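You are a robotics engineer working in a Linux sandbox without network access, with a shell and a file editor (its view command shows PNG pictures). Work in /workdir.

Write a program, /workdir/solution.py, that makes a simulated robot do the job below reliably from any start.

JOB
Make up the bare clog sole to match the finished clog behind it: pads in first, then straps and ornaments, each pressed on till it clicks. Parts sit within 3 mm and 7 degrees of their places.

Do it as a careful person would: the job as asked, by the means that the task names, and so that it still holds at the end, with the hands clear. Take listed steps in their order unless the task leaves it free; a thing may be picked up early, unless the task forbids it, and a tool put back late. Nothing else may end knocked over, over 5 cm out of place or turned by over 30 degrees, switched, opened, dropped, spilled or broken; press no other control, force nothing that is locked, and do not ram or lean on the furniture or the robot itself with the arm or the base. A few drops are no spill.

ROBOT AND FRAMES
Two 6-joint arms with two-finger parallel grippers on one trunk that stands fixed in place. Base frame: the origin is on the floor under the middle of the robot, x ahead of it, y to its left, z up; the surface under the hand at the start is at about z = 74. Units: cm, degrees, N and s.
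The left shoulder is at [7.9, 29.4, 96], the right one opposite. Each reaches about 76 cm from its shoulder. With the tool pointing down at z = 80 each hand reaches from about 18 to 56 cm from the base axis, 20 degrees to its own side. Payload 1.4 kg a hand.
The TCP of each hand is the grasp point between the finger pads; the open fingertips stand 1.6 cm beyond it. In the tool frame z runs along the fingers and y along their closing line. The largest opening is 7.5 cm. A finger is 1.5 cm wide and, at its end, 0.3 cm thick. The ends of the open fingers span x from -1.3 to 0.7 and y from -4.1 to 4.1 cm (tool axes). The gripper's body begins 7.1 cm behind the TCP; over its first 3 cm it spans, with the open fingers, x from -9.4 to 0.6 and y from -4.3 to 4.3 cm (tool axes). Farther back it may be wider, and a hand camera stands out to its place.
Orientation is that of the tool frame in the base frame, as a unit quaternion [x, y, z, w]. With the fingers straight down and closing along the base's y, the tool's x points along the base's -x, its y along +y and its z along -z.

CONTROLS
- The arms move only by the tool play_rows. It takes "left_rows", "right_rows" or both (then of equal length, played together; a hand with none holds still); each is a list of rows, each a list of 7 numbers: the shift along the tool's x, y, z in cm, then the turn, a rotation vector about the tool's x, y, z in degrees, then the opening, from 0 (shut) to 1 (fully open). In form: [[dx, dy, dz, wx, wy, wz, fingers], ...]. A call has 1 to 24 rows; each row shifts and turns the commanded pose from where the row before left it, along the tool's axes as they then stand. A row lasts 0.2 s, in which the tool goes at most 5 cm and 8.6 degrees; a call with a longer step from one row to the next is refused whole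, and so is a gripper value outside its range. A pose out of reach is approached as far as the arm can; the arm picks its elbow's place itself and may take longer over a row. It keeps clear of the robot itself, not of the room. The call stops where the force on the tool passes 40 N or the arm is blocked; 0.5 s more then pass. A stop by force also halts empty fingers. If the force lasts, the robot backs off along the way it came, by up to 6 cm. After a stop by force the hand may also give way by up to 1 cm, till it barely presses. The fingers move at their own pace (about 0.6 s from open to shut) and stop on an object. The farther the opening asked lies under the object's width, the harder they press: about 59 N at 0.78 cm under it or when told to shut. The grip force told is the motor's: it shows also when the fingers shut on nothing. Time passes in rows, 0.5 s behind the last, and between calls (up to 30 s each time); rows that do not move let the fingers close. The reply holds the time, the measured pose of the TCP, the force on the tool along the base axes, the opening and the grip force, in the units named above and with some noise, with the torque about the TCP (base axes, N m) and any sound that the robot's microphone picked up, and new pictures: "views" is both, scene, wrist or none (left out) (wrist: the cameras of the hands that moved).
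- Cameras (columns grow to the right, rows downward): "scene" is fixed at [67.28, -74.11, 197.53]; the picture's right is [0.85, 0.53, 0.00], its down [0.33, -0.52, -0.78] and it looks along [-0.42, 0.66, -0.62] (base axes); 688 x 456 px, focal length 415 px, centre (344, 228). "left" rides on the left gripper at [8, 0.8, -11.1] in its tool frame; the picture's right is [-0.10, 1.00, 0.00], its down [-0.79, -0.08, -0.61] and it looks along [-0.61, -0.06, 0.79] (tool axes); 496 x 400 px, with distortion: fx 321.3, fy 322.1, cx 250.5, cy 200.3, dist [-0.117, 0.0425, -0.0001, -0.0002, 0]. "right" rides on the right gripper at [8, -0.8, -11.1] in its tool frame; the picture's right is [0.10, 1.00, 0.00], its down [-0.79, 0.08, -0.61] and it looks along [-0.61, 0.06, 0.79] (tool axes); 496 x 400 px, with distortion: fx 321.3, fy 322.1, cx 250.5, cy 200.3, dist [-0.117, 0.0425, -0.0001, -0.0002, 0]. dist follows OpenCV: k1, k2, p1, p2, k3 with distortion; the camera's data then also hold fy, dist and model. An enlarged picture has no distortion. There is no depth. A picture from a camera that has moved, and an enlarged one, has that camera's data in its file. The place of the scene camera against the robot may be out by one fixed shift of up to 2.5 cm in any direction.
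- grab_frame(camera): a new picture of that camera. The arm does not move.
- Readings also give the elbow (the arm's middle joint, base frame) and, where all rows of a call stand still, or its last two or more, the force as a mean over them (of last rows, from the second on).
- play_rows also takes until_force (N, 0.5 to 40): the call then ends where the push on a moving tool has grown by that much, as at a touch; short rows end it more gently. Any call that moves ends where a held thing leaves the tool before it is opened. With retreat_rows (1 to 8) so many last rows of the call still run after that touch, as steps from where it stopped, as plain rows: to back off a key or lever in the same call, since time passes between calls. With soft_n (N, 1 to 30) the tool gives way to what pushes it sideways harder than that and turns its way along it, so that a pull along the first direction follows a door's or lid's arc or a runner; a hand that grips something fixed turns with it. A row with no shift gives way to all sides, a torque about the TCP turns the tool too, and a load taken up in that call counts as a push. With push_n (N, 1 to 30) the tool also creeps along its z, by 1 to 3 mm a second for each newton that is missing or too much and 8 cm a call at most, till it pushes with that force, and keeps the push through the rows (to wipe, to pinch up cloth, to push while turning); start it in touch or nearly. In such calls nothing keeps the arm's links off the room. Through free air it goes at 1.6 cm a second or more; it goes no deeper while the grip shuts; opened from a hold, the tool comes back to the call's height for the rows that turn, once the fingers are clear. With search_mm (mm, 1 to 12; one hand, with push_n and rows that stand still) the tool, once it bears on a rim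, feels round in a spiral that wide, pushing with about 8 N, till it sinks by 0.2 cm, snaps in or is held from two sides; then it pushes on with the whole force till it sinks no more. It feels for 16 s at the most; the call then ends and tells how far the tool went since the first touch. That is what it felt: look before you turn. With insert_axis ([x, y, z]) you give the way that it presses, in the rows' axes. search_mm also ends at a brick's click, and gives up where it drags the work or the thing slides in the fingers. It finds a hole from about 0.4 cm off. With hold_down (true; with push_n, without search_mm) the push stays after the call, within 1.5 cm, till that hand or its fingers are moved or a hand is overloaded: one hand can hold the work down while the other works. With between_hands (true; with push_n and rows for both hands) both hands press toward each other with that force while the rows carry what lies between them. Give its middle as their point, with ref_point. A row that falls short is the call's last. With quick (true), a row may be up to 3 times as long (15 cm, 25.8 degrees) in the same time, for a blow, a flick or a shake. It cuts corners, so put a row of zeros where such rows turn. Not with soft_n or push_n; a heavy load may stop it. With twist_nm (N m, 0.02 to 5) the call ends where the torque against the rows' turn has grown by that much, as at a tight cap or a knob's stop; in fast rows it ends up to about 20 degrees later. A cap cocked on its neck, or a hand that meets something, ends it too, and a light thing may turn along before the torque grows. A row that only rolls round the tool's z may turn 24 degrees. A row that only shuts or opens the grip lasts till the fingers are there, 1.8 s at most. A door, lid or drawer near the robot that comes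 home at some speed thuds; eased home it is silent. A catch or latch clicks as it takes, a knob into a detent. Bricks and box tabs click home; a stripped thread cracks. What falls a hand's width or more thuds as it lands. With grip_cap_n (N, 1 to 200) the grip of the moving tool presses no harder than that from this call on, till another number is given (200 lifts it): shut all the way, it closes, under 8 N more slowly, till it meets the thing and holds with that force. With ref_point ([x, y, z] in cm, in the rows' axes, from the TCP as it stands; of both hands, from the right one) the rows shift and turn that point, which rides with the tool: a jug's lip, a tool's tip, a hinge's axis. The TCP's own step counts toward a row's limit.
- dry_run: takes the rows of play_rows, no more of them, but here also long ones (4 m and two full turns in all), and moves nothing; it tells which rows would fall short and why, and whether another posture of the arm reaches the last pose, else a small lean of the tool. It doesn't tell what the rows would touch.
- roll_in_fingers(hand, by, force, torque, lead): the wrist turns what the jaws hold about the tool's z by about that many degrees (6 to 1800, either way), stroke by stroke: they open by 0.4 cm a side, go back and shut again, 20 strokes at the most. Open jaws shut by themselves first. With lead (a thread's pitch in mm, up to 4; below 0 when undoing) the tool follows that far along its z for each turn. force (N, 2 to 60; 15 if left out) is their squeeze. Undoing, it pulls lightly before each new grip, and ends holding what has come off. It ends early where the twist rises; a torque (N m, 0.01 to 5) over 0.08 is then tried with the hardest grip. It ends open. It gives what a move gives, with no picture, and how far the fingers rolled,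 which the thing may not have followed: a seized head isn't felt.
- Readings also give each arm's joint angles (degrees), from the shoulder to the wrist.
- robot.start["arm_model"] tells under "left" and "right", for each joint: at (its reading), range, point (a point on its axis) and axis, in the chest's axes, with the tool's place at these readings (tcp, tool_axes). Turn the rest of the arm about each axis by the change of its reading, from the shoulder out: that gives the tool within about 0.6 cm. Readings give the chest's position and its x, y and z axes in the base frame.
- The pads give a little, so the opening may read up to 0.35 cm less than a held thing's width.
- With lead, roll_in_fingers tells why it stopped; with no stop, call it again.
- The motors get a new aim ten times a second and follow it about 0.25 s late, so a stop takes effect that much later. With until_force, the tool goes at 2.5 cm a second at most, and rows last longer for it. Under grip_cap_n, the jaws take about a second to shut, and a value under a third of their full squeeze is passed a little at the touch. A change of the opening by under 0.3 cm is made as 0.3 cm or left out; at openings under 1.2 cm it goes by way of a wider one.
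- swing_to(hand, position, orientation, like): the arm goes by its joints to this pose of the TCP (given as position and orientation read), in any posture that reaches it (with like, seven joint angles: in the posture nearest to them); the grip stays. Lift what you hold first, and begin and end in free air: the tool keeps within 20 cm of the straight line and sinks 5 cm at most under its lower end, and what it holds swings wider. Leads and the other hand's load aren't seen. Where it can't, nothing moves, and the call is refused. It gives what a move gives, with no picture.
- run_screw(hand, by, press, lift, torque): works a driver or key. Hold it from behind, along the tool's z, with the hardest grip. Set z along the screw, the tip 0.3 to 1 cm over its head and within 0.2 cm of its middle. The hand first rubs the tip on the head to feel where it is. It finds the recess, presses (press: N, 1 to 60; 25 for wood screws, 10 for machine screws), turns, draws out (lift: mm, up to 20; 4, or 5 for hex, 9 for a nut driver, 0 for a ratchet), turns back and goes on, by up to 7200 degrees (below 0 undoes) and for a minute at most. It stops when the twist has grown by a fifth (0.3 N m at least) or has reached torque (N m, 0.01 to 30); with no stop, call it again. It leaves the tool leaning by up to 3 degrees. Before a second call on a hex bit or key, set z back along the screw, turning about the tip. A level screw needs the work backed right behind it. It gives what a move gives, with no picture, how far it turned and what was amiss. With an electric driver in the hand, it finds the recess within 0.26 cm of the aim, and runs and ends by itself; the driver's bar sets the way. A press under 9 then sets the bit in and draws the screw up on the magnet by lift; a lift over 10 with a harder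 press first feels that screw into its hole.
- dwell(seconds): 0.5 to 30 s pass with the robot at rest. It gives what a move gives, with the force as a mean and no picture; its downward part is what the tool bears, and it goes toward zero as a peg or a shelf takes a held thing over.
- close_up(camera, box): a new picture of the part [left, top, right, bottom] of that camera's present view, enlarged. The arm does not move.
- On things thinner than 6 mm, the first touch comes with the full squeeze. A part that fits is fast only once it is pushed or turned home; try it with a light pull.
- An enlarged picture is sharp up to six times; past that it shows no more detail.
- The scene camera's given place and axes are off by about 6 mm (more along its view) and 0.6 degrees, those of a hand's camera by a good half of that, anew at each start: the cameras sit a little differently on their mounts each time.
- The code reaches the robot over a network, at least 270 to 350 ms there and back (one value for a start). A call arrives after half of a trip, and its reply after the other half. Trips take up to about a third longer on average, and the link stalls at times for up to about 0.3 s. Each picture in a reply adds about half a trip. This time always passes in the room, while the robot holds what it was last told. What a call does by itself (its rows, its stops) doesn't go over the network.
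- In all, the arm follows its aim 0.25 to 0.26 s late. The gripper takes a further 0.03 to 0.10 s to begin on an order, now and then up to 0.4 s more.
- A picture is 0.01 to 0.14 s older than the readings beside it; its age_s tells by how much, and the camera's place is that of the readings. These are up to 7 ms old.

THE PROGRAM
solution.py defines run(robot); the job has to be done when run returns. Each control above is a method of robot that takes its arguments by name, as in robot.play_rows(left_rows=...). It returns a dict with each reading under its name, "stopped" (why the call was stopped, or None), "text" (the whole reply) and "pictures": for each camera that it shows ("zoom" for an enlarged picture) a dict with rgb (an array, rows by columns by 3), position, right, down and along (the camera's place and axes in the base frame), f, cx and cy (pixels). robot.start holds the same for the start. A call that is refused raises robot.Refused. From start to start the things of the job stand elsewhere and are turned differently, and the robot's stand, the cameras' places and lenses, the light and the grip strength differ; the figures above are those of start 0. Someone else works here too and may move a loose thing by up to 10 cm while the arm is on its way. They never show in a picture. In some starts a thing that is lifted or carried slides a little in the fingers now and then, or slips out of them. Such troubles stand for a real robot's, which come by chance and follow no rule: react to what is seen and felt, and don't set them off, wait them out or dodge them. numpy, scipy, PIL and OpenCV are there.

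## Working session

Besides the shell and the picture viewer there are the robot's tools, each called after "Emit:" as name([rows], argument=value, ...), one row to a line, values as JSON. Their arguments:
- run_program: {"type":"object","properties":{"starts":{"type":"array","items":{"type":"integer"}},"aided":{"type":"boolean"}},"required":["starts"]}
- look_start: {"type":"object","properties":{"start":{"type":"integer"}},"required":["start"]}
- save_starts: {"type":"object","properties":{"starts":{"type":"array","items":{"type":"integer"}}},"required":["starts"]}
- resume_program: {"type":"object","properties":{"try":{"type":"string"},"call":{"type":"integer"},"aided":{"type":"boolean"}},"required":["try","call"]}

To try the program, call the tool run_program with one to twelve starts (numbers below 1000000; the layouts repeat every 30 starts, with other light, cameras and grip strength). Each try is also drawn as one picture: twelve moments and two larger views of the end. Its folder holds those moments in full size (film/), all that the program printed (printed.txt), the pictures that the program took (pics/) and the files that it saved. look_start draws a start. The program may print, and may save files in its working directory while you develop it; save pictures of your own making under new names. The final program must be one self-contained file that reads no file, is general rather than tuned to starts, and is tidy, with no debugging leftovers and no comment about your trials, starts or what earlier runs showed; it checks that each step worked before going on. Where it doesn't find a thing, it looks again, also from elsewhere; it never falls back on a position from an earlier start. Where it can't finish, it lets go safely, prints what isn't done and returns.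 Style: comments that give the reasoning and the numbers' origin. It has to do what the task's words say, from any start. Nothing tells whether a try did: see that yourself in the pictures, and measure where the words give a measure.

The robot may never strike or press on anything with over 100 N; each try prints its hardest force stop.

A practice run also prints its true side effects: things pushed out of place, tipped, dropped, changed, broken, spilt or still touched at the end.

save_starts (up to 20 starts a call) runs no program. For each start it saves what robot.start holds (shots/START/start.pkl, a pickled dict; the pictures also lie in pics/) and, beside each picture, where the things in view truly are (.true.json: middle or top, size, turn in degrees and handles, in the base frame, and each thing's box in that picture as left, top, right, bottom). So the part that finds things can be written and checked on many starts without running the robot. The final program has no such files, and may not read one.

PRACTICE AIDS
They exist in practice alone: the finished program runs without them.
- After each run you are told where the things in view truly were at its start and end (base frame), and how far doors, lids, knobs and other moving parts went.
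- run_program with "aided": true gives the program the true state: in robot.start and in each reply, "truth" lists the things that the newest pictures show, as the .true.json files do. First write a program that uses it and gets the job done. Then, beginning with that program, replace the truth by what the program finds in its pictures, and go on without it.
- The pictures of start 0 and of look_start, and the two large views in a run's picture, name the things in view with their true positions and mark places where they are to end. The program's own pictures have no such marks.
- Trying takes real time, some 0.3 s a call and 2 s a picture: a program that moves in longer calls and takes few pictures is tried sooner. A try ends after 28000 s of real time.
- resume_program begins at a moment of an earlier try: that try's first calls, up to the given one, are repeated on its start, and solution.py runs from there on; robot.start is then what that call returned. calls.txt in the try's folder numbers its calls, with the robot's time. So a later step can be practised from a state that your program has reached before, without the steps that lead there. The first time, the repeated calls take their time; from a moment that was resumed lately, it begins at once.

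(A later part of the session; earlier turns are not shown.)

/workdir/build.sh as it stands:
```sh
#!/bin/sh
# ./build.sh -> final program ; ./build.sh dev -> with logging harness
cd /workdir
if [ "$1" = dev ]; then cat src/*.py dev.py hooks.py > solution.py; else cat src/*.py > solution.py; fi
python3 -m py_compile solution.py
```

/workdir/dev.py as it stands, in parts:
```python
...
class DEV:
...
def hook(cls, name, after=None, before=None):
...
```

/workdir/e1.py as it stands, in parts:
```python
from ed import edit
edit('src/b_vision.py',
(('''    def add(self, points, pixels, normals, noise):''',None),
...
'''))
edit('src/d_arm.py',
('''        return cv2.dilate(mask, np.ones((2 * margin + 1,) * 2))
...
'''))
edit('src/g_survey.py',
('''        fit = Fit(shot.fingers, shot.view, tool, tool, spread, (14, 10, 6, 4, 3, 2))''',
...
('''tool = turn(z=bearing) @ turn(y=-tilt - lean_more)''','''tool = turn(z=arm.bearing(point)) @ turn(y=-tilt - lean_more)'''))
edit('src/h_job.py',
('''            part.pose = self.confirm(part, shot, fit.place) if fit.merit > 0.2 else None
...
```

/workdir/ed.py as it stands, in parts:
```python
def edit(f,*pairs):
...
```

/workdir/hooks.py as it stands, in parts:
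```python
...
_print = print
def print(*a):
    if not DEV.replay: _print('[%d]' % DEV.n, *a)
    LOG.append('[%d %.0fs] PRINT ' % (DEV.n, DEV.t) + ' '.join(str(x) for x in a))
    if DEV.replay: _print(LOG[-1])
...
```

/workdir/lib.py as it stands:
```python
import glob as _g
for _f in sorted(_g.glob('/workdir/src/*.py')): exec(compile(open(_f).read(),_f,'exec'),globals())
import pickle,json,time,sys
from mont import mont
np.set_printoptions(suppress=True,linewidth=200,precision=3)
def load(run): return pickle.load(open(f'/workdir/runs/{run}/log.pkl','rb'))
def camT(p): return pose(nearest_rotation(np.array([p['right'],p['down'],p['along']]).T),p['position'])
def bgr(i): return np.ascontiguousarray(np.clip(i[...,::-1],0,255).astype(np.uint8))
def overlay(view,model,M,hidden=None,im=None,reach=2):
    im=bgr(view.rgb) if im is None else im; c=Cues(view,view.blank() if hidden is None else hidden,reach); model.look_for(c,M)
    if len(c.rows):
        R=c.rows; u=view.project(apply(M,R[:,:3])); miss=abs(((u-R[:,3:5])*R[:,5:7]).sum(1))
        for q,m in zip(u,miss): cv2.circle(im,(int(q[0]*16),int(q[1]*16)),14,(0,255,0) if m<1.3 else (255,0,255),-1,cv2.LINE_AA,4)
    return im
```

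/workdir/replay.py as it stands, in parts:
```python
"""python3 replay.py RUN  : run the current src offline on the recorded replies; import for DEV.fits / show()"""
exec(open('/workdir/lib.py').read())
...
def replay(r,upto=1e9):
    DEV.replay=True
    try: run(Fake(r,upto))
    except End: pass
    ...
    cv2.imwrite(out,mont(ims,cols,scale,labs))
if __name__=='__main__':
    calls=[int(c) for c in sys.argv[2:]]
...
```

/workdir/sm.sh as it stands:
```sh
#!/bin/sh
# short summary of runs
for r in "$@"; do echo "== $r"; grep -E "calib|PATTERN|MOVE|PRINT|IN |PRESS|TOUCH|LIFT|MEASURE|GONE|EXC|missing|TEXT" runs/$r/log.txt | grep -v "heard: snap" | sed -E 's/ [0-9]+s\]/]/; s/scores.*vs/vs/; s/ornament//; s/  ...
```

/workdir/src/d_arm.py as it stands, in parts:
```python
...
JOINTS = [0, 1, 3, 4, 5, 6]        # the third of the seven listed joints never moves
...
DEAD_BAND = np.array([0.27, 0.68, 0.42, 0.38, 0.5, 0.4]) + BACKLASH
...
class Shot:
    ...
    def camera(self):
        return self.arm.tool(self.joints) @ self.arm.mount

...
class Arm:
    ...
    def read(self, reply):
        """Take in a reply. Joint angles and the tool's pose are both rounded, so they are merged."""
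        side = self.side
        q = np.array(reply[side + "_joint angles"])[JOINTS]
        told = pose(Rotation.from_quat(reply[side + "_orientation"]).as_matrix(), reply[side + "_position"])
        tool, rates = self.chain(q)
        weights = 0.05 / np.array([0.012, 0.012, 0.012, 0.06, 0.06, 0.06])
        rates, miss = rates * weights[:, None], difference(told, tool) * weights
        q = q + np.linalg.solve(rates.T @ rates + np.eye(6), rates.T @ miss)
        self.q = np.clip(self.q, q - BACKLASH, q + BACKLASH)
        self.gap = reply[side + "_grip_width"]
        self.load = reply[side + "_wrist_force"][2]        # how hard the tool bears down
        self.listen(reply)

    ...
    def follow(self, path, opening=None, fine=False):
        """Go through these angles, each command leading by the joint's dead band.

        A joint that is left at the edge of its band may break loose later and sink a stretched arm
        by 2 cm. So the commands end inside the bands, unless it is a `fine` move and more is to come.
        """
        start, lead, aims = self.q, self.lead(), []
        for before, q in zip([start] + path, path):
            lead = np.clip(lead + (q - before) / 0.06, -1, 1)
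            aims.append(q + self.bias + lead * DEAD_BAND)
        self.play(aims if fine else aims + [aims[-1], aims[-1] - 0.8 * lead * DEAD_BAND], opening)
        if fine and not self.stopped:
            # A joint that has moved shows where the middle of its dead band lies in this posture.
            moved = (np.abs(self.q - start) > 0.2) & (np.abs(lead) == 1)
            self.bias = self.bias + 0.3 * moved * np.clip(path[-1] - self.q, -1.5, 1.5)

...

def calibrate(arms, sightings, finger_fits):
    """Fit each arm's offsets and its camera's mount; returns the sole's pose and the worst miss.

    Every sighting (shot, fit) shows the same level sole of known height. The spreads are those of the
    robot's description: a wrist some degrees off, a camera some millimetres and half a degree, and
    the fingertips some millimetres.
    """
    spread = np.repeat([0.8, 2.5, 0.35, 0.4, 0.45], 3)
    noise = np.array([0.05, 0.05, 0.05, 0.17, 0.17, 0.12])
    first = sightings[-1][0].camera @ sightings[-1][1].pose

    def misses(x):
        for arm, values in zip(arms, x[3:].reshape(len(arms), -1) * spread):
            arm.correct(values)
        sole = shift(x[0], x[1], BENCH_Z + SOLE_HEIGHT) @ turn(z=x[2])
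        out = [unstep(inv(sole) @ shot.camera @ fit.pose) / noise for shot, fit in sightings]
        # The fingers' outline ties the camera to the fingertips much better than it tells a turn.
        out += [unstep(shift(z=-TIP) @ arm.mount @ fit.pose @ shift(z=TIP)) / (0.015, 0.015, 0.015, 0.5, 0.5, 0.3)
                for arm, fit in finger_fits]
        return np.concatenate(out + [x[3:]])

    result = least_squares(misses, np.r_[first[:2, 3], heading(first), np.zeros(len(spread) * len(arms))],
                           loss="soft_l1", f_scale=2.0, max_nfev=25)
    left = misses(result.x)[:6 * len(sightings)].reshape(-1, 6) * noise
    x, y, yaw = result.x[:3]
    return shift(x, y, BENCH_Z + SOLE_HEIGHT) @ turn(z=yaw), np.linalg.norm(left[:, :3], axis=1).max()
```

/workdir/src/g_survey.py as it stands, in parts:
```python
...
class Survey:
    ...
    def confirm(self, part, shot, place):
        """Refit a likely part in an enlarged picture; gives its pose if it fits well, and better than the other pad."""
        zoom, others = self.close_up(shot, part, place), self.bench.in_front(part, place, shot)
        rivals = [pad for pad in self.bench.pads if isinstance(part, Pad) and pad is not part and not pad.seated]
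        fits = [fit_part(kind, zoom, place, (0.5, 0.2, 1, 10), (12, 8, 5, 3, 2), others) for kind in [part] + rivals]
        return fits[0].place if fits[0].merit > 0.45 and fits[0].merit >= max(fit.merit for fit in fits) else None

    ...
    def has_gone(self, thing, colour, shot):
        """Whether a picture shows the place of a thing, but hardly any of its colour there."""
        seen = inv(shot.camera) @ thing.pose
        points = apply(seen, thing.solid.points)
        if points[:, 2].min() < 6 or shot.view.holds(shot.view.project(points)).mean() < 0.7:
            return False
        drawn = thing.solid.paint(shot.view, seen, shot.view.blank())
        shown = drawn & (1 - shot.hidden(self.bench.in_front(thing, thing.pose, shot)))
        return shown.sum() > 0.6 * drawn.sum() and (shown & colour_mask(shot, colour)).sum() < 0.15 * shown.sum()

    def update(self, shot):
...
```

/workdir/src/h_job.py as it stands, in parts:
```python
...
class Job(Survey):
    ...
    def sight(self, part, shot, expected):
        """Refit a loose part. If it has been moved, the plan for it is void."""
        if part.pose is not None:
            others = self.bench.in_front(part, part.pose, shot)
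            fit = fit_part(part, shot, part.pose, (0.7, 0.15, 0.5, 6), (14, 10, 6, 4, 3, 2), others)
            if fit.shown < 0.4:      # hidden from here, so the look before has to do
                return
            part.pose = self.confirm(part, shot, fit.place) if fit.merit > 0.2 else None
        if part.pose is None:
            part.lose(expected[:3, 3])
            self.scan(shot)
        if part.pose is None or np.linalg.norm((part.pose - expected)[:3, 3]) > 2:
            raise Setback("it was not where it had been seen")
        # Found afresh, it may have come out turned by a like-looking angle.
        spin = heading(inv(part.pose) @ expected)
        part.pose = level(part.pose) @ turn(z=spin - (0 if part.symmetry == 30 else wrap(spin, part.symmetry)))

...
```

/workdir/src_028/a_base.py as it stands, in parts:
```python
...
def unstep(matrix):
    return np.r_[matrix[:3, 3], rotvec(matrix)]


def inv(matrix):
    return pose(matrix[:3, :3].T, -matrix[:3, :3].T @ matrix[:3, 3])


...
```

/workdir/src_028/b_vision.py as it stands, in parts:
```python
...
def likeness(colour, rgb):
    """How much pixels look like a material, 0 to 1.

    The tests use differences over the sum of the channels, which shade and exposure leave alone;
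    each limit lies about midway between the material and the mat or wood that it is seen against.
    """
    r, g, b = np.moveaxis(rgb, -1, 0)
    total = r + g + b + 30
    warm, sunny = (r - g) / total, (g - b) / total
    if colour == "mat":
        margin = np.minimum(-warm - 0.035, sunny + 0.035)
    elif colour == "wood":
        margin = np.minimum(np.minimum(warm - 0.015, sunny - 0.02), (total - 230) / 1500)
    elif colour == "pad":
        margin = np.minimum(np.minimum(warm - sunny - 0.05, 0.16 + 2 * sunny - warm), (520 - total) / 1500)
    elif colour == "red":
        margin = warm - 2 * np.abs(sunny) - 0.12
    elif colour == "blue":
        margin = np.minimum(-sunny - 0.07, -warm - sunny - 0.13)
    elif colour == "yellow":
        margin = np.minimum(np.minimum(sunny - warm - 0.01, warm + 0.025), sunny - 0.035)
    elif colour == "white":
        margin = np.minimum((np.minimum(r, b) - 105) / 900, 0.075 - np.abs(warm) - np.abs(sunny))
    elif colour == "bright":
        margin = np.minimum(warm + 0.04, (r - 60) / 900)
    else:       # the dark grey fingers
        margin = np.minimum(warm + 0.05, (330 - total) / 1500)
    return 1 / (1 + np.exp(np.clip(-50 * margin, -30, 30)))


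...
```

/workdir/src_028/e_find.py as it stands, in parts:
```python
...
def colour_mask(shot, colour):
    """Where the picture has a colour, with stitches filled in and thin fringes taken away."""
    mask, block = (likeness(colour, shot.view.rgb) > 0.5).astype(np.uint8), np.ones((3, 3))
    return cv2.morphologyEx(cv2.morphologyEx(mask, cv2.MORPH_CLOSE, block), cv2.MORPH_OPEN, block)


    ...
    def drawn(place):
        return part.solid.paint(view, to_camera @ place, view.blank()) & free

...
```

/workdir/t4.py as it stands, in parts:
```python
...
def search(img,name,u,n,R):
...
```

View /workdir/v/a.png

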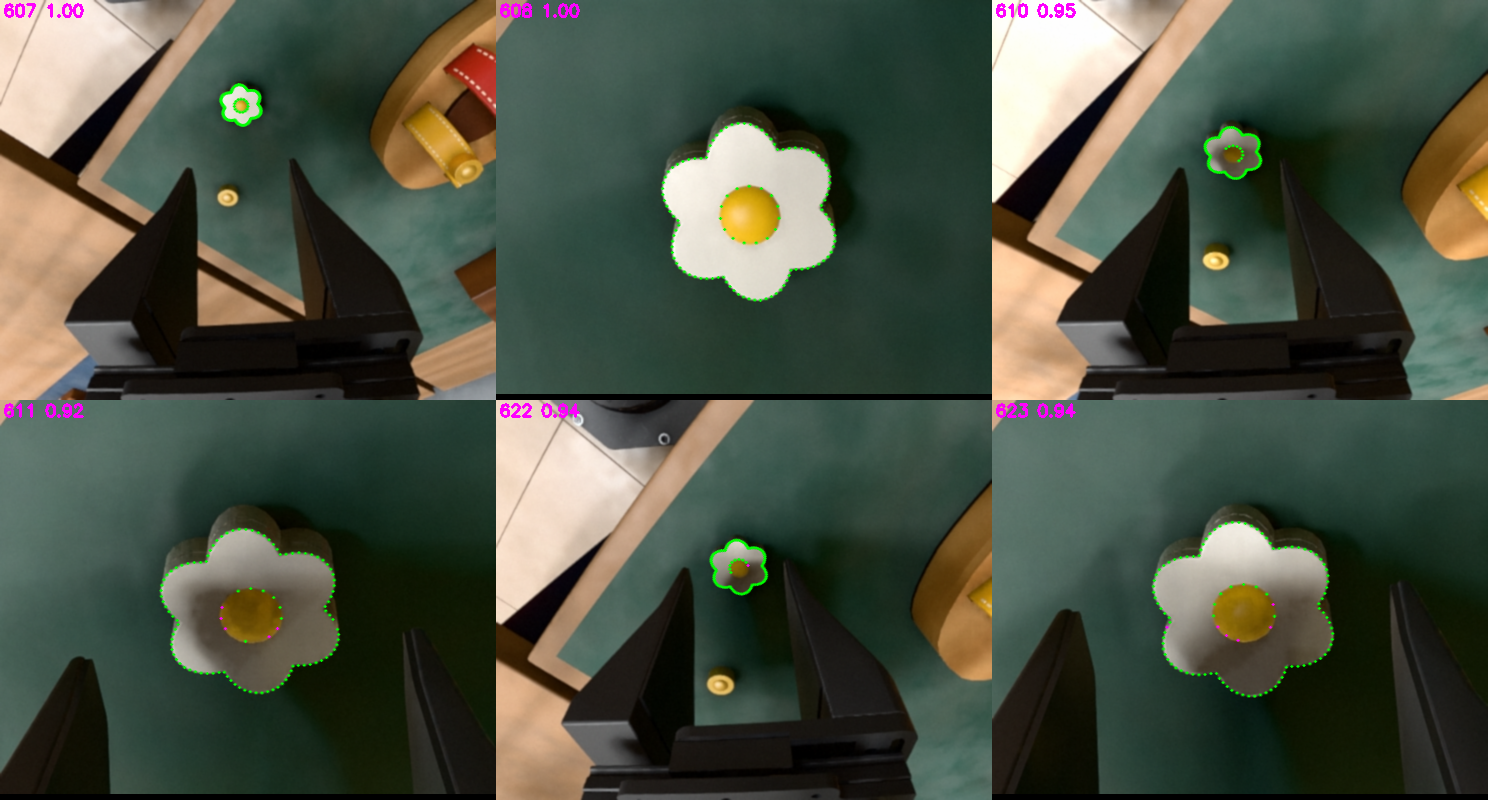

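```bash
cd /workdir; cat > t63.py <<'E'
import io,contextlib,sys
run_,b=sys.argv[1],int(sys.argv[2]); sys.argv=['x']
src=open('replay.py').read().split("if __name__")[0]; exec(src)
S=[]
def aft(r,arms,sightings,ff):
    for shot,fit in sightings:
        S.append('%s %s q %s'%(shot.arm.side[0],unstep(inv(r[0])@shot.camera@fit.pose),shot.joints))
hook(globals(),'calibrate',aft)
def aft2(r,arm,*x,**k):
    S.append('      %d %s q %s raw %s aim-q %s'%(DEV.n,sys._getframe(2).f_code.co_name[:5],arm.q,np.array(r[arm.side+'_joint angles'])[JOINTS]-arm.q,(arm.aim-arm.q)))
hook(Arm,'play',aft2)
with contextlib.redirect_stdout(io.StringIO()): replay(run_,b)
_print('\n'.join(S))
E
python3 t63.py 029_start38 39 | cut -c1-160
```

```text
      1 follo q [-24.49  -0.6  107.57  73.12  90.22 -24.45] raw [-0.11 -0.1   0.03 -0.02  0.08 -0.05] aim-q [-0.05 -0.33  0.21 -0.11 -0.11 -0.09]
      2 follo q [24.68 37.16 58.97 83.51 89.97 -0.32] raw [ 0.12  0.04  0.03  0.09  0.03 -0.08] aim-q [ 0.26  0.47 -0.27  0.31  0.09 -0.25]
      3 shoot q [24.68 37.16 58.97 83.55 89.97 -0.32] raw [ 0.12  0.04  0.03  0.05  0.03 -0.08] aim-q [ 0.26  0.47 -0.27  0.26  0.09 -0.25]
      4 follo q [19.23 46.4  50.99 82.61 90.12 -0.32] raw [-0.13  0.    0.01 -0.01  0.08 -0.08] aim-q [-0.19  0.25 -0.23 -0.05 -0.04  0.08]
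      5 shoot q [19.23 46.45 50.96 82.61 90.13 -0.36] raw [-0.03  0.05  0.04 -0.01  0.07 -0.04] aim-q [-0.19  0.2  -0.2  -0.04 -0.06  0.11]
      6 follo q [16.67 25.7  85.89 58.8  89.36 47.04] raw [-0.17 -0.1   0.01 -0.   -0.06  0.06] aim-q [-0.23 -0.48  0.24 -0.26  0.02  0.18]
      7 shoot q [16.67 25.69 85.89 58.8  89.36 47.04] raw [-0.17 -0.09  0.01 -0.   -0.06  0.06] aim-q [-0.23 -0.47  0.24 -0.26  0.02  0.18]
      8 follo q [ 25.78  15.83 101.69  47.35 103.85  81.44] raw [ 0.12 -0.03  0.01 -0.05  0.05  0.06] aim-q [ 0.19 -0.43  0.31 -0.38  0.18  0.39]
      9 shoot q [ 25.78  15.82 101.69  47.35 103.85  81.44] raw [ 0.12 -0.02  0.01 -0.05  0.05  0.06] aim-q [ 0.19 -0.42  0.31 -0.38  0.18  0.39]
      10 follo q [ 46.17  -1.13 116.87  46.5  121.25  37.76] raw [ 0.13 -0.07  0.03 -0.    0.15 -0.06] aim-q [ 0.26 -0.17  0.33 -0.31  0.15 -0.16]
      11 shoot q [ 46.17  -1.14 116.88  46.5  121.26  37.75] raw [ 0.13 -0.06  0.02 -0.    0.14 -0.05] aim-q [ 0.26 -0.16  0.33 -0.31  0.15 -0.16]
      12 follo q [ -5.48   2.8  117.65  41.71  59.49 -35.83] raw [-0.12  0.    0.05 -0.01 -0.09 -0.07] aim-q [-0.1  -0.02 -0.26 -0.38 -0.41 -0.24]
      13 shoot q [ -5.48   2.8  117.65  41.7   59.49 -35.83] raw [-0.12  0.    0.05  0.   -0.09 -0.07] aim-q [-0.1  -0.02 -0.26 -0.37 -0.41 -0.24]
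      14 follo q [ 10.83  11.05 108.12  43.04  75.81 -81.92] raw [ 0.17 -0.05 -0.02  0.06  0.09 -0.08] aim-q [ 0.04 -0.03 -0.02 -0.36 -0.13 -0.36]
      15 shoot q [ 10.83  11.05 108.11  43.04  75.81 -81.94] raw [ 0.07 -0.05 -0.01  0.06  0.09 -0.06] aim-q [ 0.04 -0.03 -0.02 -0.36 -0.13 -0.34]
      16 follo q [ 18.21  23.33  75.02  73.95  90.09 -45.26] raw [ 0.09 -0.03 -0.02  0.05  0.11  0.06] aim-q [ 0.05 -0.05  0.32 -0.43  0.01  0.21]
      17 shoot q [ 18.21  23.36  74.98  73.95  90.14 -45.14] raw [0.09 0.04 0.02 0.05 0.06 0.04] aim-q [ 0.05 -0.09  0.36 -0.43 -0.04  0.1 ]
      18 set_f q [ 18.21  23.36  74.97  73.95  90.14 -45.14] raw [0.09 0.04 0.03 0.05 0.06 0.04] aim-q [ 0.05 -0.09  0.38 -0.43 -0.04  0.1 ]
      19 shoot q [ 18.21  23.36  74.97  73.95  90.14 -45.14] raw [0.09 0.04 0.03 0.05 0.06 0.04] aim-q [ 0.05 -0.09  0.38 -0.43 -0.04  0.1 ]
      21 follo q [-24.35  -0.65 107.08  73.49  89.88 -24.56] raw [-0.15 -0.05  0.02  0.01 -0.08  0.06] aim-q [-0.16 -0.27  0.67 -0.46 -0.    0.22]
      22 follo q [47.53 39.86 58.4  57.81 89.07 -0.34] raw [ 0.17  0.04 -0.   -0.01 -0.07  0.04] aim-q [ 0.02  0.02  0.3  -0.42  0.61 -0.01]
      23 shoot q [47.53 39.88 58.4  57.81 89.07 -0.34] raw [ 0.17  0.02  0.   -0.01 -0.07  0.04] aim-q [ 0.02 -0.    0.31 -0.42  0.61 -0.01]
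      24 follo q [ 50.33  52.01  47.31  54.62  90.83 -48.34] raw [ 0.17 -0.01 -0.01 -0.02  0.07 -0.06] aim-q [ 0.14  0.44 -0.77  0.38  0.08 -0.11]
      25 shoot q [ 50.33  52.01  47.31  54.61  90.83 -48.35] raw [ 0.17 -0.01 -0.01 -0.01  0.07 -0.05] aim-q [ 0.14  0.43 -0.76  0.38  0.08 -0.11]
      26 follo q [ 41.01  47.12  48.59  62.08  74.4  -83.23] raw [-0.11 -0.02  0.01  0.02 -0.1  -0.07] aim-q [-0.11 -1.04  0.51 -0.25 -0.11 -0.15]
      27 shoot q [ 41.01  47.08  48.62  62.08  74.39 -83.23] raw [-0.11 -0.08 -0.02  0.02 -0.09 -0.07] aim-q [-0.11 -1.    0.49 -0.25 -0.1  -0.15]
      28 follo q [ 32.38  38.33  66.38  52.92  62.19 -27.16] raw [-0.08 -0.03  0.02 -0.02 -0.09  0.06] aim-q [-0.09 -0.46 -0.17 -0.16 -0.16  0.16]
      29 shoot q [ 32.38  38.3   66.4   52.91  62.19 -27.16] raw [-0.08 -0.1   0.   -0.01 -0.09  0.06] aim-q [-0.09 -0.42 -0.19 -0.15 -0.16  0.16]
      30 follo q [ 63.81  41.63  62.38  51.52 116.9   24.4 ] raw [ 0.19  0.07  0.02 -0.02  0.1   0.1 ] aim-q [ 0.06  0.13  0.08 -0.05 -0.01  0.  ]
      31 shoot q [ 63.81  41.65  62.38  51.52 116.9   24.41] raw [ 0.19  0.05  0.02 -0.02  0.1   0.09] aim-q [ 0.06  0.11  0.08 -0.05 -0.01 -0.  ]
      32 follo q [ 58.08  38.54  65.49  50.34 105.99  83.25] raw [-0.08 -0.04  0.01 -0.04 -0.09  0.05] aim-q [-0.25 -0.48 -0.12  0.09 -0.04  0.06]
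      33 shoot q [ 57.95  38.54  65.49  50.31 105.99  83.25] raw [-0.15 -0.04  0.01 -0.01 -0.09  0.05] aim-q [-0.12 -0.48 -0.12  0.11 -0.04  0.06]
      34 follo q [47.89 41.35 54.99 59.39 89.78 44.48] raw [-0.09 -0.05  0.01  0.11 -0.08 -0.08] aim-q [-0.05  0.34 -0.23  0.3  -0.09 -0.02]
      35 shoot q [47.89 41.37 54.99 59.39 89.72 44.47] raw [-0.09 -0.07  0.01  0.11 -0.12 -0.07] aim-q [-0.05  0.33 -0.23  0.3  -0.03 -0.01]
      36 set_f q [47.86 41.37 55.01 59.39 89.7  44.46] raw [-0.16 -0.07 -0.01  0.01 -0.1  -0.06] aim-q [-0.02  0.33 -0.26  0.3  -0.01  0.  ]
      37 shoot q [47.86 41.37 55.02 59.39 89.7  44.46] raw [-0.16 -0.07 -0.02  0.01 -0.1  -0.06] aim-q [-0.02  0.33 -0.26  0.3  -0.01  0.  ]
l [ 0.1  -0.15 -0.01  0.13 -0.1  -0.08] q [19.23 46.45 50.96 82.61 90.13 -0.36]
l [ 0.04  0.   -0.05  0.08 -0.   -0.14] q [16.67 25.69 85.89 58.8  89.36 47.04]
l [-0.07  0.01 -0.01 -0.07  0.01  0.1 ] q [ 25.78  15.82 101.69  47.35 103.85  81.44]
l [-0.02  0.05  0.   -0.09  0.04  0.14] q [ 46.17  -1.14 116.88  46.5  121.26  37.75]
l [ 0.02 -0.01 -0.    0.01 -0.15 -0.13] q [ -5.48   2.8  117.65  41.7   59.49 -35.83]
l [-0.01 -0.01  0.07 -0.02  0.04  0.03] q [ 10.83  11.05 108.11  43.04  75.81 -81.94]
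l [-0.05  0.04  0.01  0.15  0.03  0.08] q [ 18.21  23.36  74.98  73.95  90.14 -45.14]
r [ 0.23  0.3  -0.03  0.02  0.01 -0.17] q [47.53 39.88 58.4  57.81 89.07 -0.34]
r [ 0.06 -0.02 -0.02 -0.29  0.11 -0.03] q [ 50.33  52.01  47.31  54.61  90.83 -48.35]
r [-0.08 -0.03 -0.01 -0.03  0.19  0.16] q [ 41.01  47.08  48.62  62.08  74.39 -83.23]
r [ 0.   -0.06 -0.07  0.15  0.13  0.17] q [ 32.38  38.3   66.4   52.91  62.19 -27.16]
r [ 0.06  0.07  0.1  -0.22 -0.09 -0.21] q [ 63.81  41.65  62.38  51.52 116.9   24.41]
r [-0.06 -0.02  0.06 -0.02 -0.07 -0.06] q [ 57.95  38.54  65.49  50.31 105.99  83.25]
r [-0.18 -0.02 -0.01  0.05  0.21  0.14] q [47.89 41.37 54.99 59.39 89.72 44.47]
      39 follo q [-24.74  -1.11 108.4   70.9   89.3  -19.01] raw [-0.16 -0.09 -0.    0.1  -0.1  -0.09] aim-q [-0.06 -0.48  0.32  0.29 -0.09 -0.13]
```

```bash
cd /workdir; python3 - <<'E'
from ed import edit
edit('src/d_arm.py',
('''        A joint that is left at the edge of its band may break loose later and sink a stretched arm
        by 2 cm. So the commands end inside the bands, unless it is a `fine` move and more is to come.
''','''        Left at the edge of their bands, shoulder and elbow may break loose later and sink a stretched
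        arm by 2 cm. So their commands end inside, unless it is a `fine` move and more is to come.
'''),
('aims[-1] - 0.8 * lead * DEAD_BAND]','aims[-1] - lead * DEAD_BAND * (0, 0.8, 0.8, 0, 0, 0)]'))
E
./sm.sh 029_start36 029_start44 029_start37 029_start45| grep -B2 -A3 "PRINT" | cut -c1-150; grep -n "REJECTED" runs/029_start3[67]/log.txt runs/029_start4[045]/log.txt | cut -c1-120
```

```text
[354] MOVE red strap [31.91 16.12] lean 90 right tilt 46 width 0.4 carry to [32. -8.01] lean 6
[358] GONE blue strap
[361] PRINT The red strap: it was not where it had been seen.
[369] MOVE red strap [31.61 9.08] lean 91 right tilt 47 width 0.4 carry to [32. -8.01] lean 6
[398] MOVE red strap [32.11 -7.85] lean 0 left tilt 8 width 2.0 home
[407] PRINT The red strap: it was not where it had been seen.
[414] MOVE red strap [31.96 -8.27] lean 1 left tilt 15 width 2.0 home
[448] IN red strap True steps 12
[460] PRESS [9, 11, 13, 15, 17, 0] CLICK 
--
[694] IN brass True steps 13
[699] PRESS [5, 8, 10, 0] CLICK 
[703] PRINT The clog is made up.
== 029_start44
[38] calib miss 0.12 n 14 vs truth [-0.09 0.37 0. ] yaw -93.3/-93.0 tilt 0
[44] PATTERN [67.72 16.31 81.47] -92.2 [('bra', 'blu', 0.0), ('bra', 'yel', 0.0), ('flo', 'red', -30.0)]
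[62] MOVE long pad [34.27 7.55] lean 1 left tilt 1 width 4.0 home
[68] PRINT The long pad: it was not where it had been seen.
[71] MOVE long pad [28.2 0.22] lean 1 left tilt 8 width 4.0 home
[112] IN long pad True steps 10
[125] MEASURE long pad [-0.05 0.05 -0.01 -0.8 -0.64 -1.22] score 0.93 vs truth [-0.25 0.15 0.1 ] yaw -93.2/-93.0 tilt 0
--
[237] MOVE yellow strap [36.37 36.8 ] lean 90 left tilt 1 width 0.4 carry to [40. 20.] lean 90
[265] MOVE yellow strap [40.09 19.9 ] lean 90 right tilt 46 width 0.4 carry to [32. 8.] lean 6
[281] PRINT The yellow strap: it is out of reach.
[302] MOVE yellow strap [44.24 -8.04] lean 90 left tilt 46 width 0.4 carry to [36. 12.01] lean 6
[334] MOVE yellow strap [36.07 11.86] lean 0 left tilt 8 width 2.0 home
[360] IN yellow strap True steps 6
--
[612] IN brass True steps 11
[620] PRESS [6, 10, 10, 15, -1] CLICK 
[624] PRINT The clog is made up.
== 029_start37
[42] calib miss 0.30 n 14 vs truth [ 0.09 -0.5 0. ] yaw -112.4/-112.0 tilt 0
[47] PATTERN [78.15 4.95 81.19] -91.6 [('bra', 'blu', 0.0), ('bra', 'yel', 0.0), ('flo', 'red', -30.0)]
--
[152] MEASURE long pad [ 0.01 -0.08 -0.02 1.07 1.01 1.61] score 0.91 vs truth [ 0.17 -0.54 0.1 ] yaw -112.2/-112.0 tilt 0
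[152] MOVE round pad [ 59.05 -19.4 ] lean 0 right tilt 23 width 4.2 carry to [40. -4.] lean 0
[159] PRINT The round pad: it was not where it had been seen.
[162] MOVE round pad [ 66.65 -16.03] lean 0 right tilt 39 width 4.2 carry to [40. -4.] lean 0
[211] MOVE round pad [40.3 -3.77] lean 0 left tilt 23 width 5.0 home
[263] IN round pad True steps 17
--
[728] IN brass True steps 12
[735] PRESS [7, 9, -2] CLICK 
[739] PRINT The clog is made up.
== 029_start45
[38] calib miss 0.23 n 14 vs truth [0.12 0.57 0. ] yaw -100.4/-100.0 tilt 0
[44] PATTERN [72.95 16.26 81.5 ] -92.5 [('bra', 'blu', 0.0), ('bra', 'yel', 0.0), ('flo', 'red', -30.0)]
--
[142] MOVE round pad [60.94 -6.08] lean 1 right tilt 36 width 5.0 carry to [44. -4.] lean 0
[188] MOVE round pad [44.23 -3.94] lean 0 left tilt 0 width 5.0 home
[196] PRINT The round pad: it was not where it had been seen.
[202] MOVE round pad [ 43.43 -10.24] lean 1 left tilt 24 width 4.2 home
[252] IN round pad True steps 16
[267] MEASURE round pad [ 0.07 0.1 -0.01 -0.46 0.12 -0.13] score 0.93 vs truth [-0.17 0.78 0.06] yaw -100.3/80.0 tilt 0
--
[669] IN brass True steps 11
[674] PRESS [7, 10, 1] CLICK 
[678] PRINT The clog is made up.
runs/029_start36/log.txt:7:[54 116s]   confirm round pad [55.31 -9.84 74.02] REJECTED
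runs/029_start36/log.txt:142:[406 662s]   confirm red strap [32.25 -8.65 74.33] REJECTED
runs/029_start36/log.txt:143:[407 662s]   confirm red strap [30.93 -8.62 74.01] REJECTED
runs/029_start40/log.txt:16:[96 212s]   confirm yellow strap [48.9  33.59 74.  ] REJECTED
runs/029_start45/log.txt:10:[53 114s]   confirm blue strap [25.39 -4.53 73.99] REJECTED
```

```bash
cd /workdir; sed -n 120,146p runs/029_start36/log.txt | cut -c1-160; echo; grep -n -A14 "MOVE yellow strap \[40.09" runs/029_start44/log.txt | cut -c1-160; cp -r src /tmp/src_new; cp src_028/d_arm.py /tmp/d028.py
```

```text
[336 528s]   settle True steps 9 [-0.16  0.02  0.01  0.01  0.55  0.04]
[337 530s]   gripped gap 0.35 of 0.40
[340 533s]   held gap 0.35 [-0.34 -0.02  0.06 -0.54  0.89  0.67] score 0.95 vs truth [-0.65  0.15 -0.03] yaw 174.8/-161.0 tilt 90
[351 552s]   touch_down True load 4.5 
[351 552s]   let go, load 4.5 gap 0.35
[354 557s] MOVE red strap [31.91 16.12] lean 90 right tilt 46 width 0.4 carry to [32.   -8.01] lean 6
[358 572s] GONE blue strap
[359 572s]   confirm red strap [32.64 17.42 75.21] lean 91 vs truth [0.21 0.56 0.43] yaw 80.5/-71.0 tilt 90
[361 577s] PRINT The red strap: it was not where it had been seen.
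[365 589s] find_sole [49.53  9.07 77.42] -103.0
[368 594s]   confirm red strap [31.59  9.08 75.  ] lean 91 vs truth [-0.29 -0.38 -0.02] yaw 103.2/-71.0 tilt 90
[369 594s]   confirm blue strap [30.84 23.52 73.93] lean 1 vs truth [-0.36 -0.2  -0.14] yaw 76.9/-103.0 tilt 0
[369 594s] MOVE red strap [31.61  9.08] lean 91 right tilt 47 width 0.4 carry to [32.   -8.01] lean 6
[373 607s]   confirm red strap [32.16 10.02 75.18] lean 91 vs truth [0.17 0.4  0.25] yaw 71.8/-71.0 tilt 90
[376 611s]   confirm red strap [32.   10.   75.21] lean 91 vs truth [0.06 0.55 0.21] yaw 78.2/-71.0 tilt 90
[378 614s]   settle True steps 1 [-0.16  0.   -0.02 -0.06  0.31  0.18]
[379 616s]   gripped gap 0.35 of 0.40
[382 619s]   held gap 0.35 [ 0.09  0.1  -0.03  2.81 -0.64 -0.98] score 0.63 vs truth [0.03 0.55 0.25] yaw 7.4/177.0 tilt 90
[395 641s]   touch_down True load 3.2 
[395 641s]   let go, load 3.2 gap 0.35
[398 646s] MOVE red strap [32.11 -7.85] lean 0 left tilt 8 width 2.0 home
[403 658s]   confirm red strap [32.5  -8.56 74.03] lean 0 vs truth [ 0.26 -0.27  0.21] yaw -90.6/89.0 tilt 0
[406 662s]   confirm red strap [32.25 -8.65 74.33] REJECTED
[407 662s]   confirm red strap [30.93 -8.62 74.01] REJECTED
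[407 662s] PRINT The red strap: it was not where it had been seen.
[410 670s] find_sole [49.36  8.66 77.39] -103.4
[414 679s]   confirm red strap [31.99 -8.32 73.89] lean 1 vs truth [-0.22  0.01 -0.06] yaw 89.3/89.0 tilt 0

98:[265 452s] MOVE yellow strap [40.09 19.9 ] lean 90 right tilt 46 width 0.4 carry to [32.  8.] lean 6
99-[271 469s]   confirm yellow strap [40.42 20.11 75.15] lean 91 vs truth [-0.04  0.27  0.33] yaw 60.0/64.0 tilt 90
100-[274 473s]   confirm yellow strap [40.16 20.03 75.08] lean 91 vs truth [-0.23  0.32  0.1 ] yaw 84.7/64.0 tilt 90
101-[277 478s]   settle True steps 2 [-0.1   0.1   0.01  0.08 -0.15  0.35]
102-[278 480s]   gripped gap 0.35 of 0.40
103-[281 483s]   held gap 0.35 [ 0.16 -0.09 -0.02 -3.87 -0.77 -0.25] score 0.82 vs truth [-0.32  0.35  0.14] yaw 157.1/-8.0 tilt 89
104-[281 483s] PRINT The yellow strap: it is out of reach.
105-[285 497s] find_sole [50.27 15.07 77.42] -93.1
106-[299 522s]   touch_down True load 3.3 
107-[299 522s]   let go, load 3.3 gap 0.35
108-[302 527s] MOVE yellow strap [44.24 -8.04] lean 90 left tilt 46 width 0.4 carry to [36.   12.01] lean 6
109-[307 541s]   confirm yellow strap [45.18 -7.82 75.29] lean 90 vs truth [-0.15  0.17  0.61] yaw -81.3/1.0 tilt 90
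110-[310 545s]   confirm yellow strap [44.53 -8.12 75.53] lean 90 vs truth [-0.42 -0.06  0.57] yaw -33.5/1.0 tilt 90
111-[313 550s]   settle True steps 2 [-0.01 -0.06  0.   -0.05  0.08 -0.19]
112-[314 552s]   gripped gap 0.36 of 0.40
```

```bash
cd /workdir; timeout 550 python3 replay.py 029_start36 358 360 382 405 406 407; ls -la v/a.png
```

```text
-rw-r--r-- 1 agent agent 1191827 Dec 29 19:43 v/a.pngTraceback (most recent call last):
  File "/workdir/replay.py", line 38, in <module>
    show(calls)
    ~~~~^^^^^^^
  File "/workdir/replay.py", line 25, in show
    ims.append(bgr(list(DEV.replies[n][2]['pictures'].values())[0]['rgb']));labs.append(n);continue
                   ~~~~~~~~~~~~~~~~~~~~~~~~~~~~~~~~~~~~~~~~~~~~^^^
IndexError: list index out of range
```

```bash
cd /workdir; timeout 550 python3 replay.py 029_start36 358 361 382 405 406 407; ls -la v/a.png
```

```text
-rw-r--r-- 1 agent agent 1407694 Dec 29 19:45 v/a.png
```

View /workdir/v/a.png

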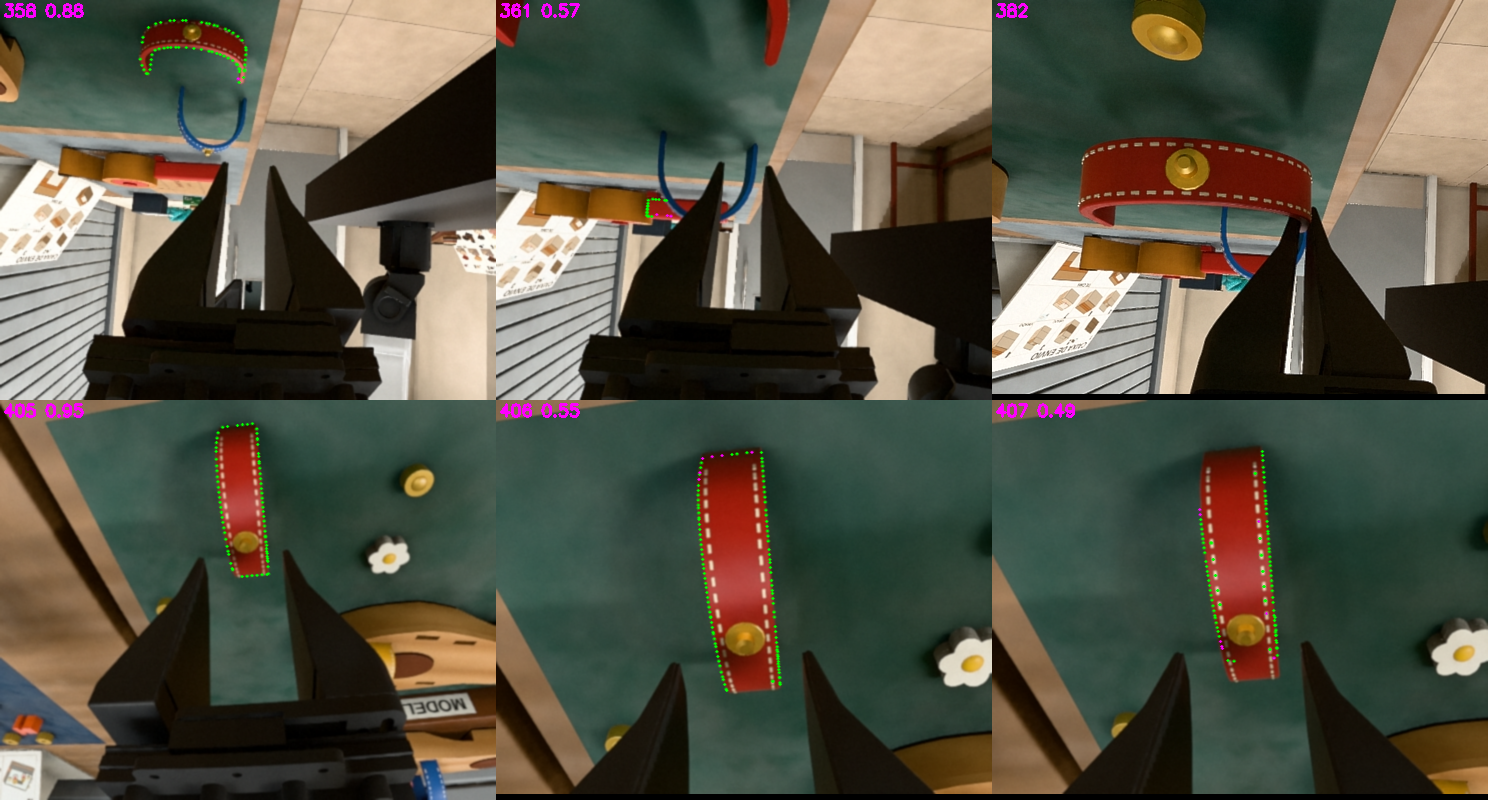

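```bash
cd /workdir; python3 - <<'E'
from ed import edit
edit('src/h_job.py',
('''            part.pose = self.confirm(part, shot, fit.place) if fit.merit > 0.2 else None
''','''            part.pose = self.confirm(part, shot, fit.place) if fit.merit > 0.2 else None
            if part.pose is None and fit.score > 0.85:      # the hand's shadow may spoil its colour, but not its outline
                part.pose = fit.place
'''))
edit('src/g_survey.py',
('''        return shown.sum() > 0.6 * drawn.sum() and (shown & colour_mask(shot, colour)).sum() < 0.15 * shown.sum()
''','''        near = cv2.dilate(shown, np.ones((17, 17))) & (likeness(colour, shot.view.rgb) > 0.5)
        return shown.sum() > 0.6 * drawn.sum() and near.sum() < 0.15 * shown.sum()
'''),
('''but hardly any of its colour there."""''','''but hardly any of its colour there or within 8 pixels."""'''))
edit('src/b_vision.py',
('''        margin = np.minimum((np.minimum(r, b) - 105) / 900, 0.075 - np.abs(warm) - np.abs(sunny))''',
'''        margin = np.minimum((np.minimum(r, b) - 105 + 900 * np.clip(warm, 0, 0.04)) / 900, 0.085 - np.abs(warm) - np.abs(sunny))'''))
E
git -C /workdir status 2>/dev/null | head -1
cat > t64.py <<'E'
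import re,glob,numpy as np,sys
for f in sorted(sum([glob.glob(f'runs/{r}*/log.txt') for r in sys.argv[1:]],[])):
    last=None
    for l in open(f):
        if 'MOVE' in l: last=None; mv=l.split('] ',1)[1][:60].strip()
        m=re.search(r'held gap (\S+) \[([^\]]*)\]',l)
        if m:
            v=np.array(m.group(2).split(),float)
            if last is not None and (np.abs(v-last)[:3].max()>.2 or np.abs(v-last)[3:].max()>3): print(f[5:-8],l[:12],mv[:30],(v-last).round(2),l[l.find('score'):][:10])
            last=v
E
python3 t64.py 02
```

```text
020_start2 [495 671s]   MOVE blue strap [35.79 36.41]  [0.09 0.01 0.49 0.03 0.29 0.  ] score 0.86
021_start24 [603 714s]   MOVE blue strap [44.55 27.48]  [-0.22  0.   -0.03 -0.1   1.   -0.11] score 0.67
024_start25 [407 502s]   MOVE red strap [56.27 35.83] l [ 0.   -0.    0.36 -0.39 -0.5   0.45] score 0.90
026_start21 [585 707s]   MOVE yellow strap [48.32 19.96 [-0.28  0.01 -0.01  0.05  5.02 -0.06] score 0.97
028_start13 [442 666s]   MOVE yellow strap [57.06 27.42 [-2.000e-01 -1.000e-02  8.200e-01 -2.100e-01  1.128e+01  2.300e-01] score 0.79
028_start13 [449 674s]   MOVE yellow strap [57.06 27.42 [ 0.24  0.   -0.07  0.15 -2.41  0.04] score 0.78
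028_start13 [456 682s]   MOVE yellow strap [57.06 27.42 [ 0.35  0.01 -0.31 -0.2  -8.2   0.01] score 0.80
028_start13 [664 967s]   MOVE brass ornament [45.59 -3. [ 0.05  0.01  0.    0.01 -3.21 -0.2 ] score 0.76
028_start19 [437 644s]   MOVE red strap [61.82 39.06] l [ 0.14  0.    0.21  0.08 -0.42 -0.03] score 0.94
028_start25 [343 488s]   MOVE yellow strap [57.35 32.15 [-0.27  0.01 -0.01 -0.11  5.31  0.04] score 0.90
029_start38 [530 847s]   MOVE blue strap [38.56 37.2 ]  [ 0.01  0.    0.6   0.   -0.02  0.07] score 0.93
029_start38 [747 1144s]  MOVE brass ornament [40.46 -6. [ 0.48  0.07 -0.29  0.41 -8.59 -0.13] score 0.69
029_start38 [782 1179s]  MOVE brass ornament [40.46 -6. [-0.12 -0.01  0.21  0.01 -0.81 -0.02] score 0.69
```

```bash
cd /workdir; cp src_028/b_vision.py src/b_vision.py; ./build.sh dev
```

```text
(no output)
```

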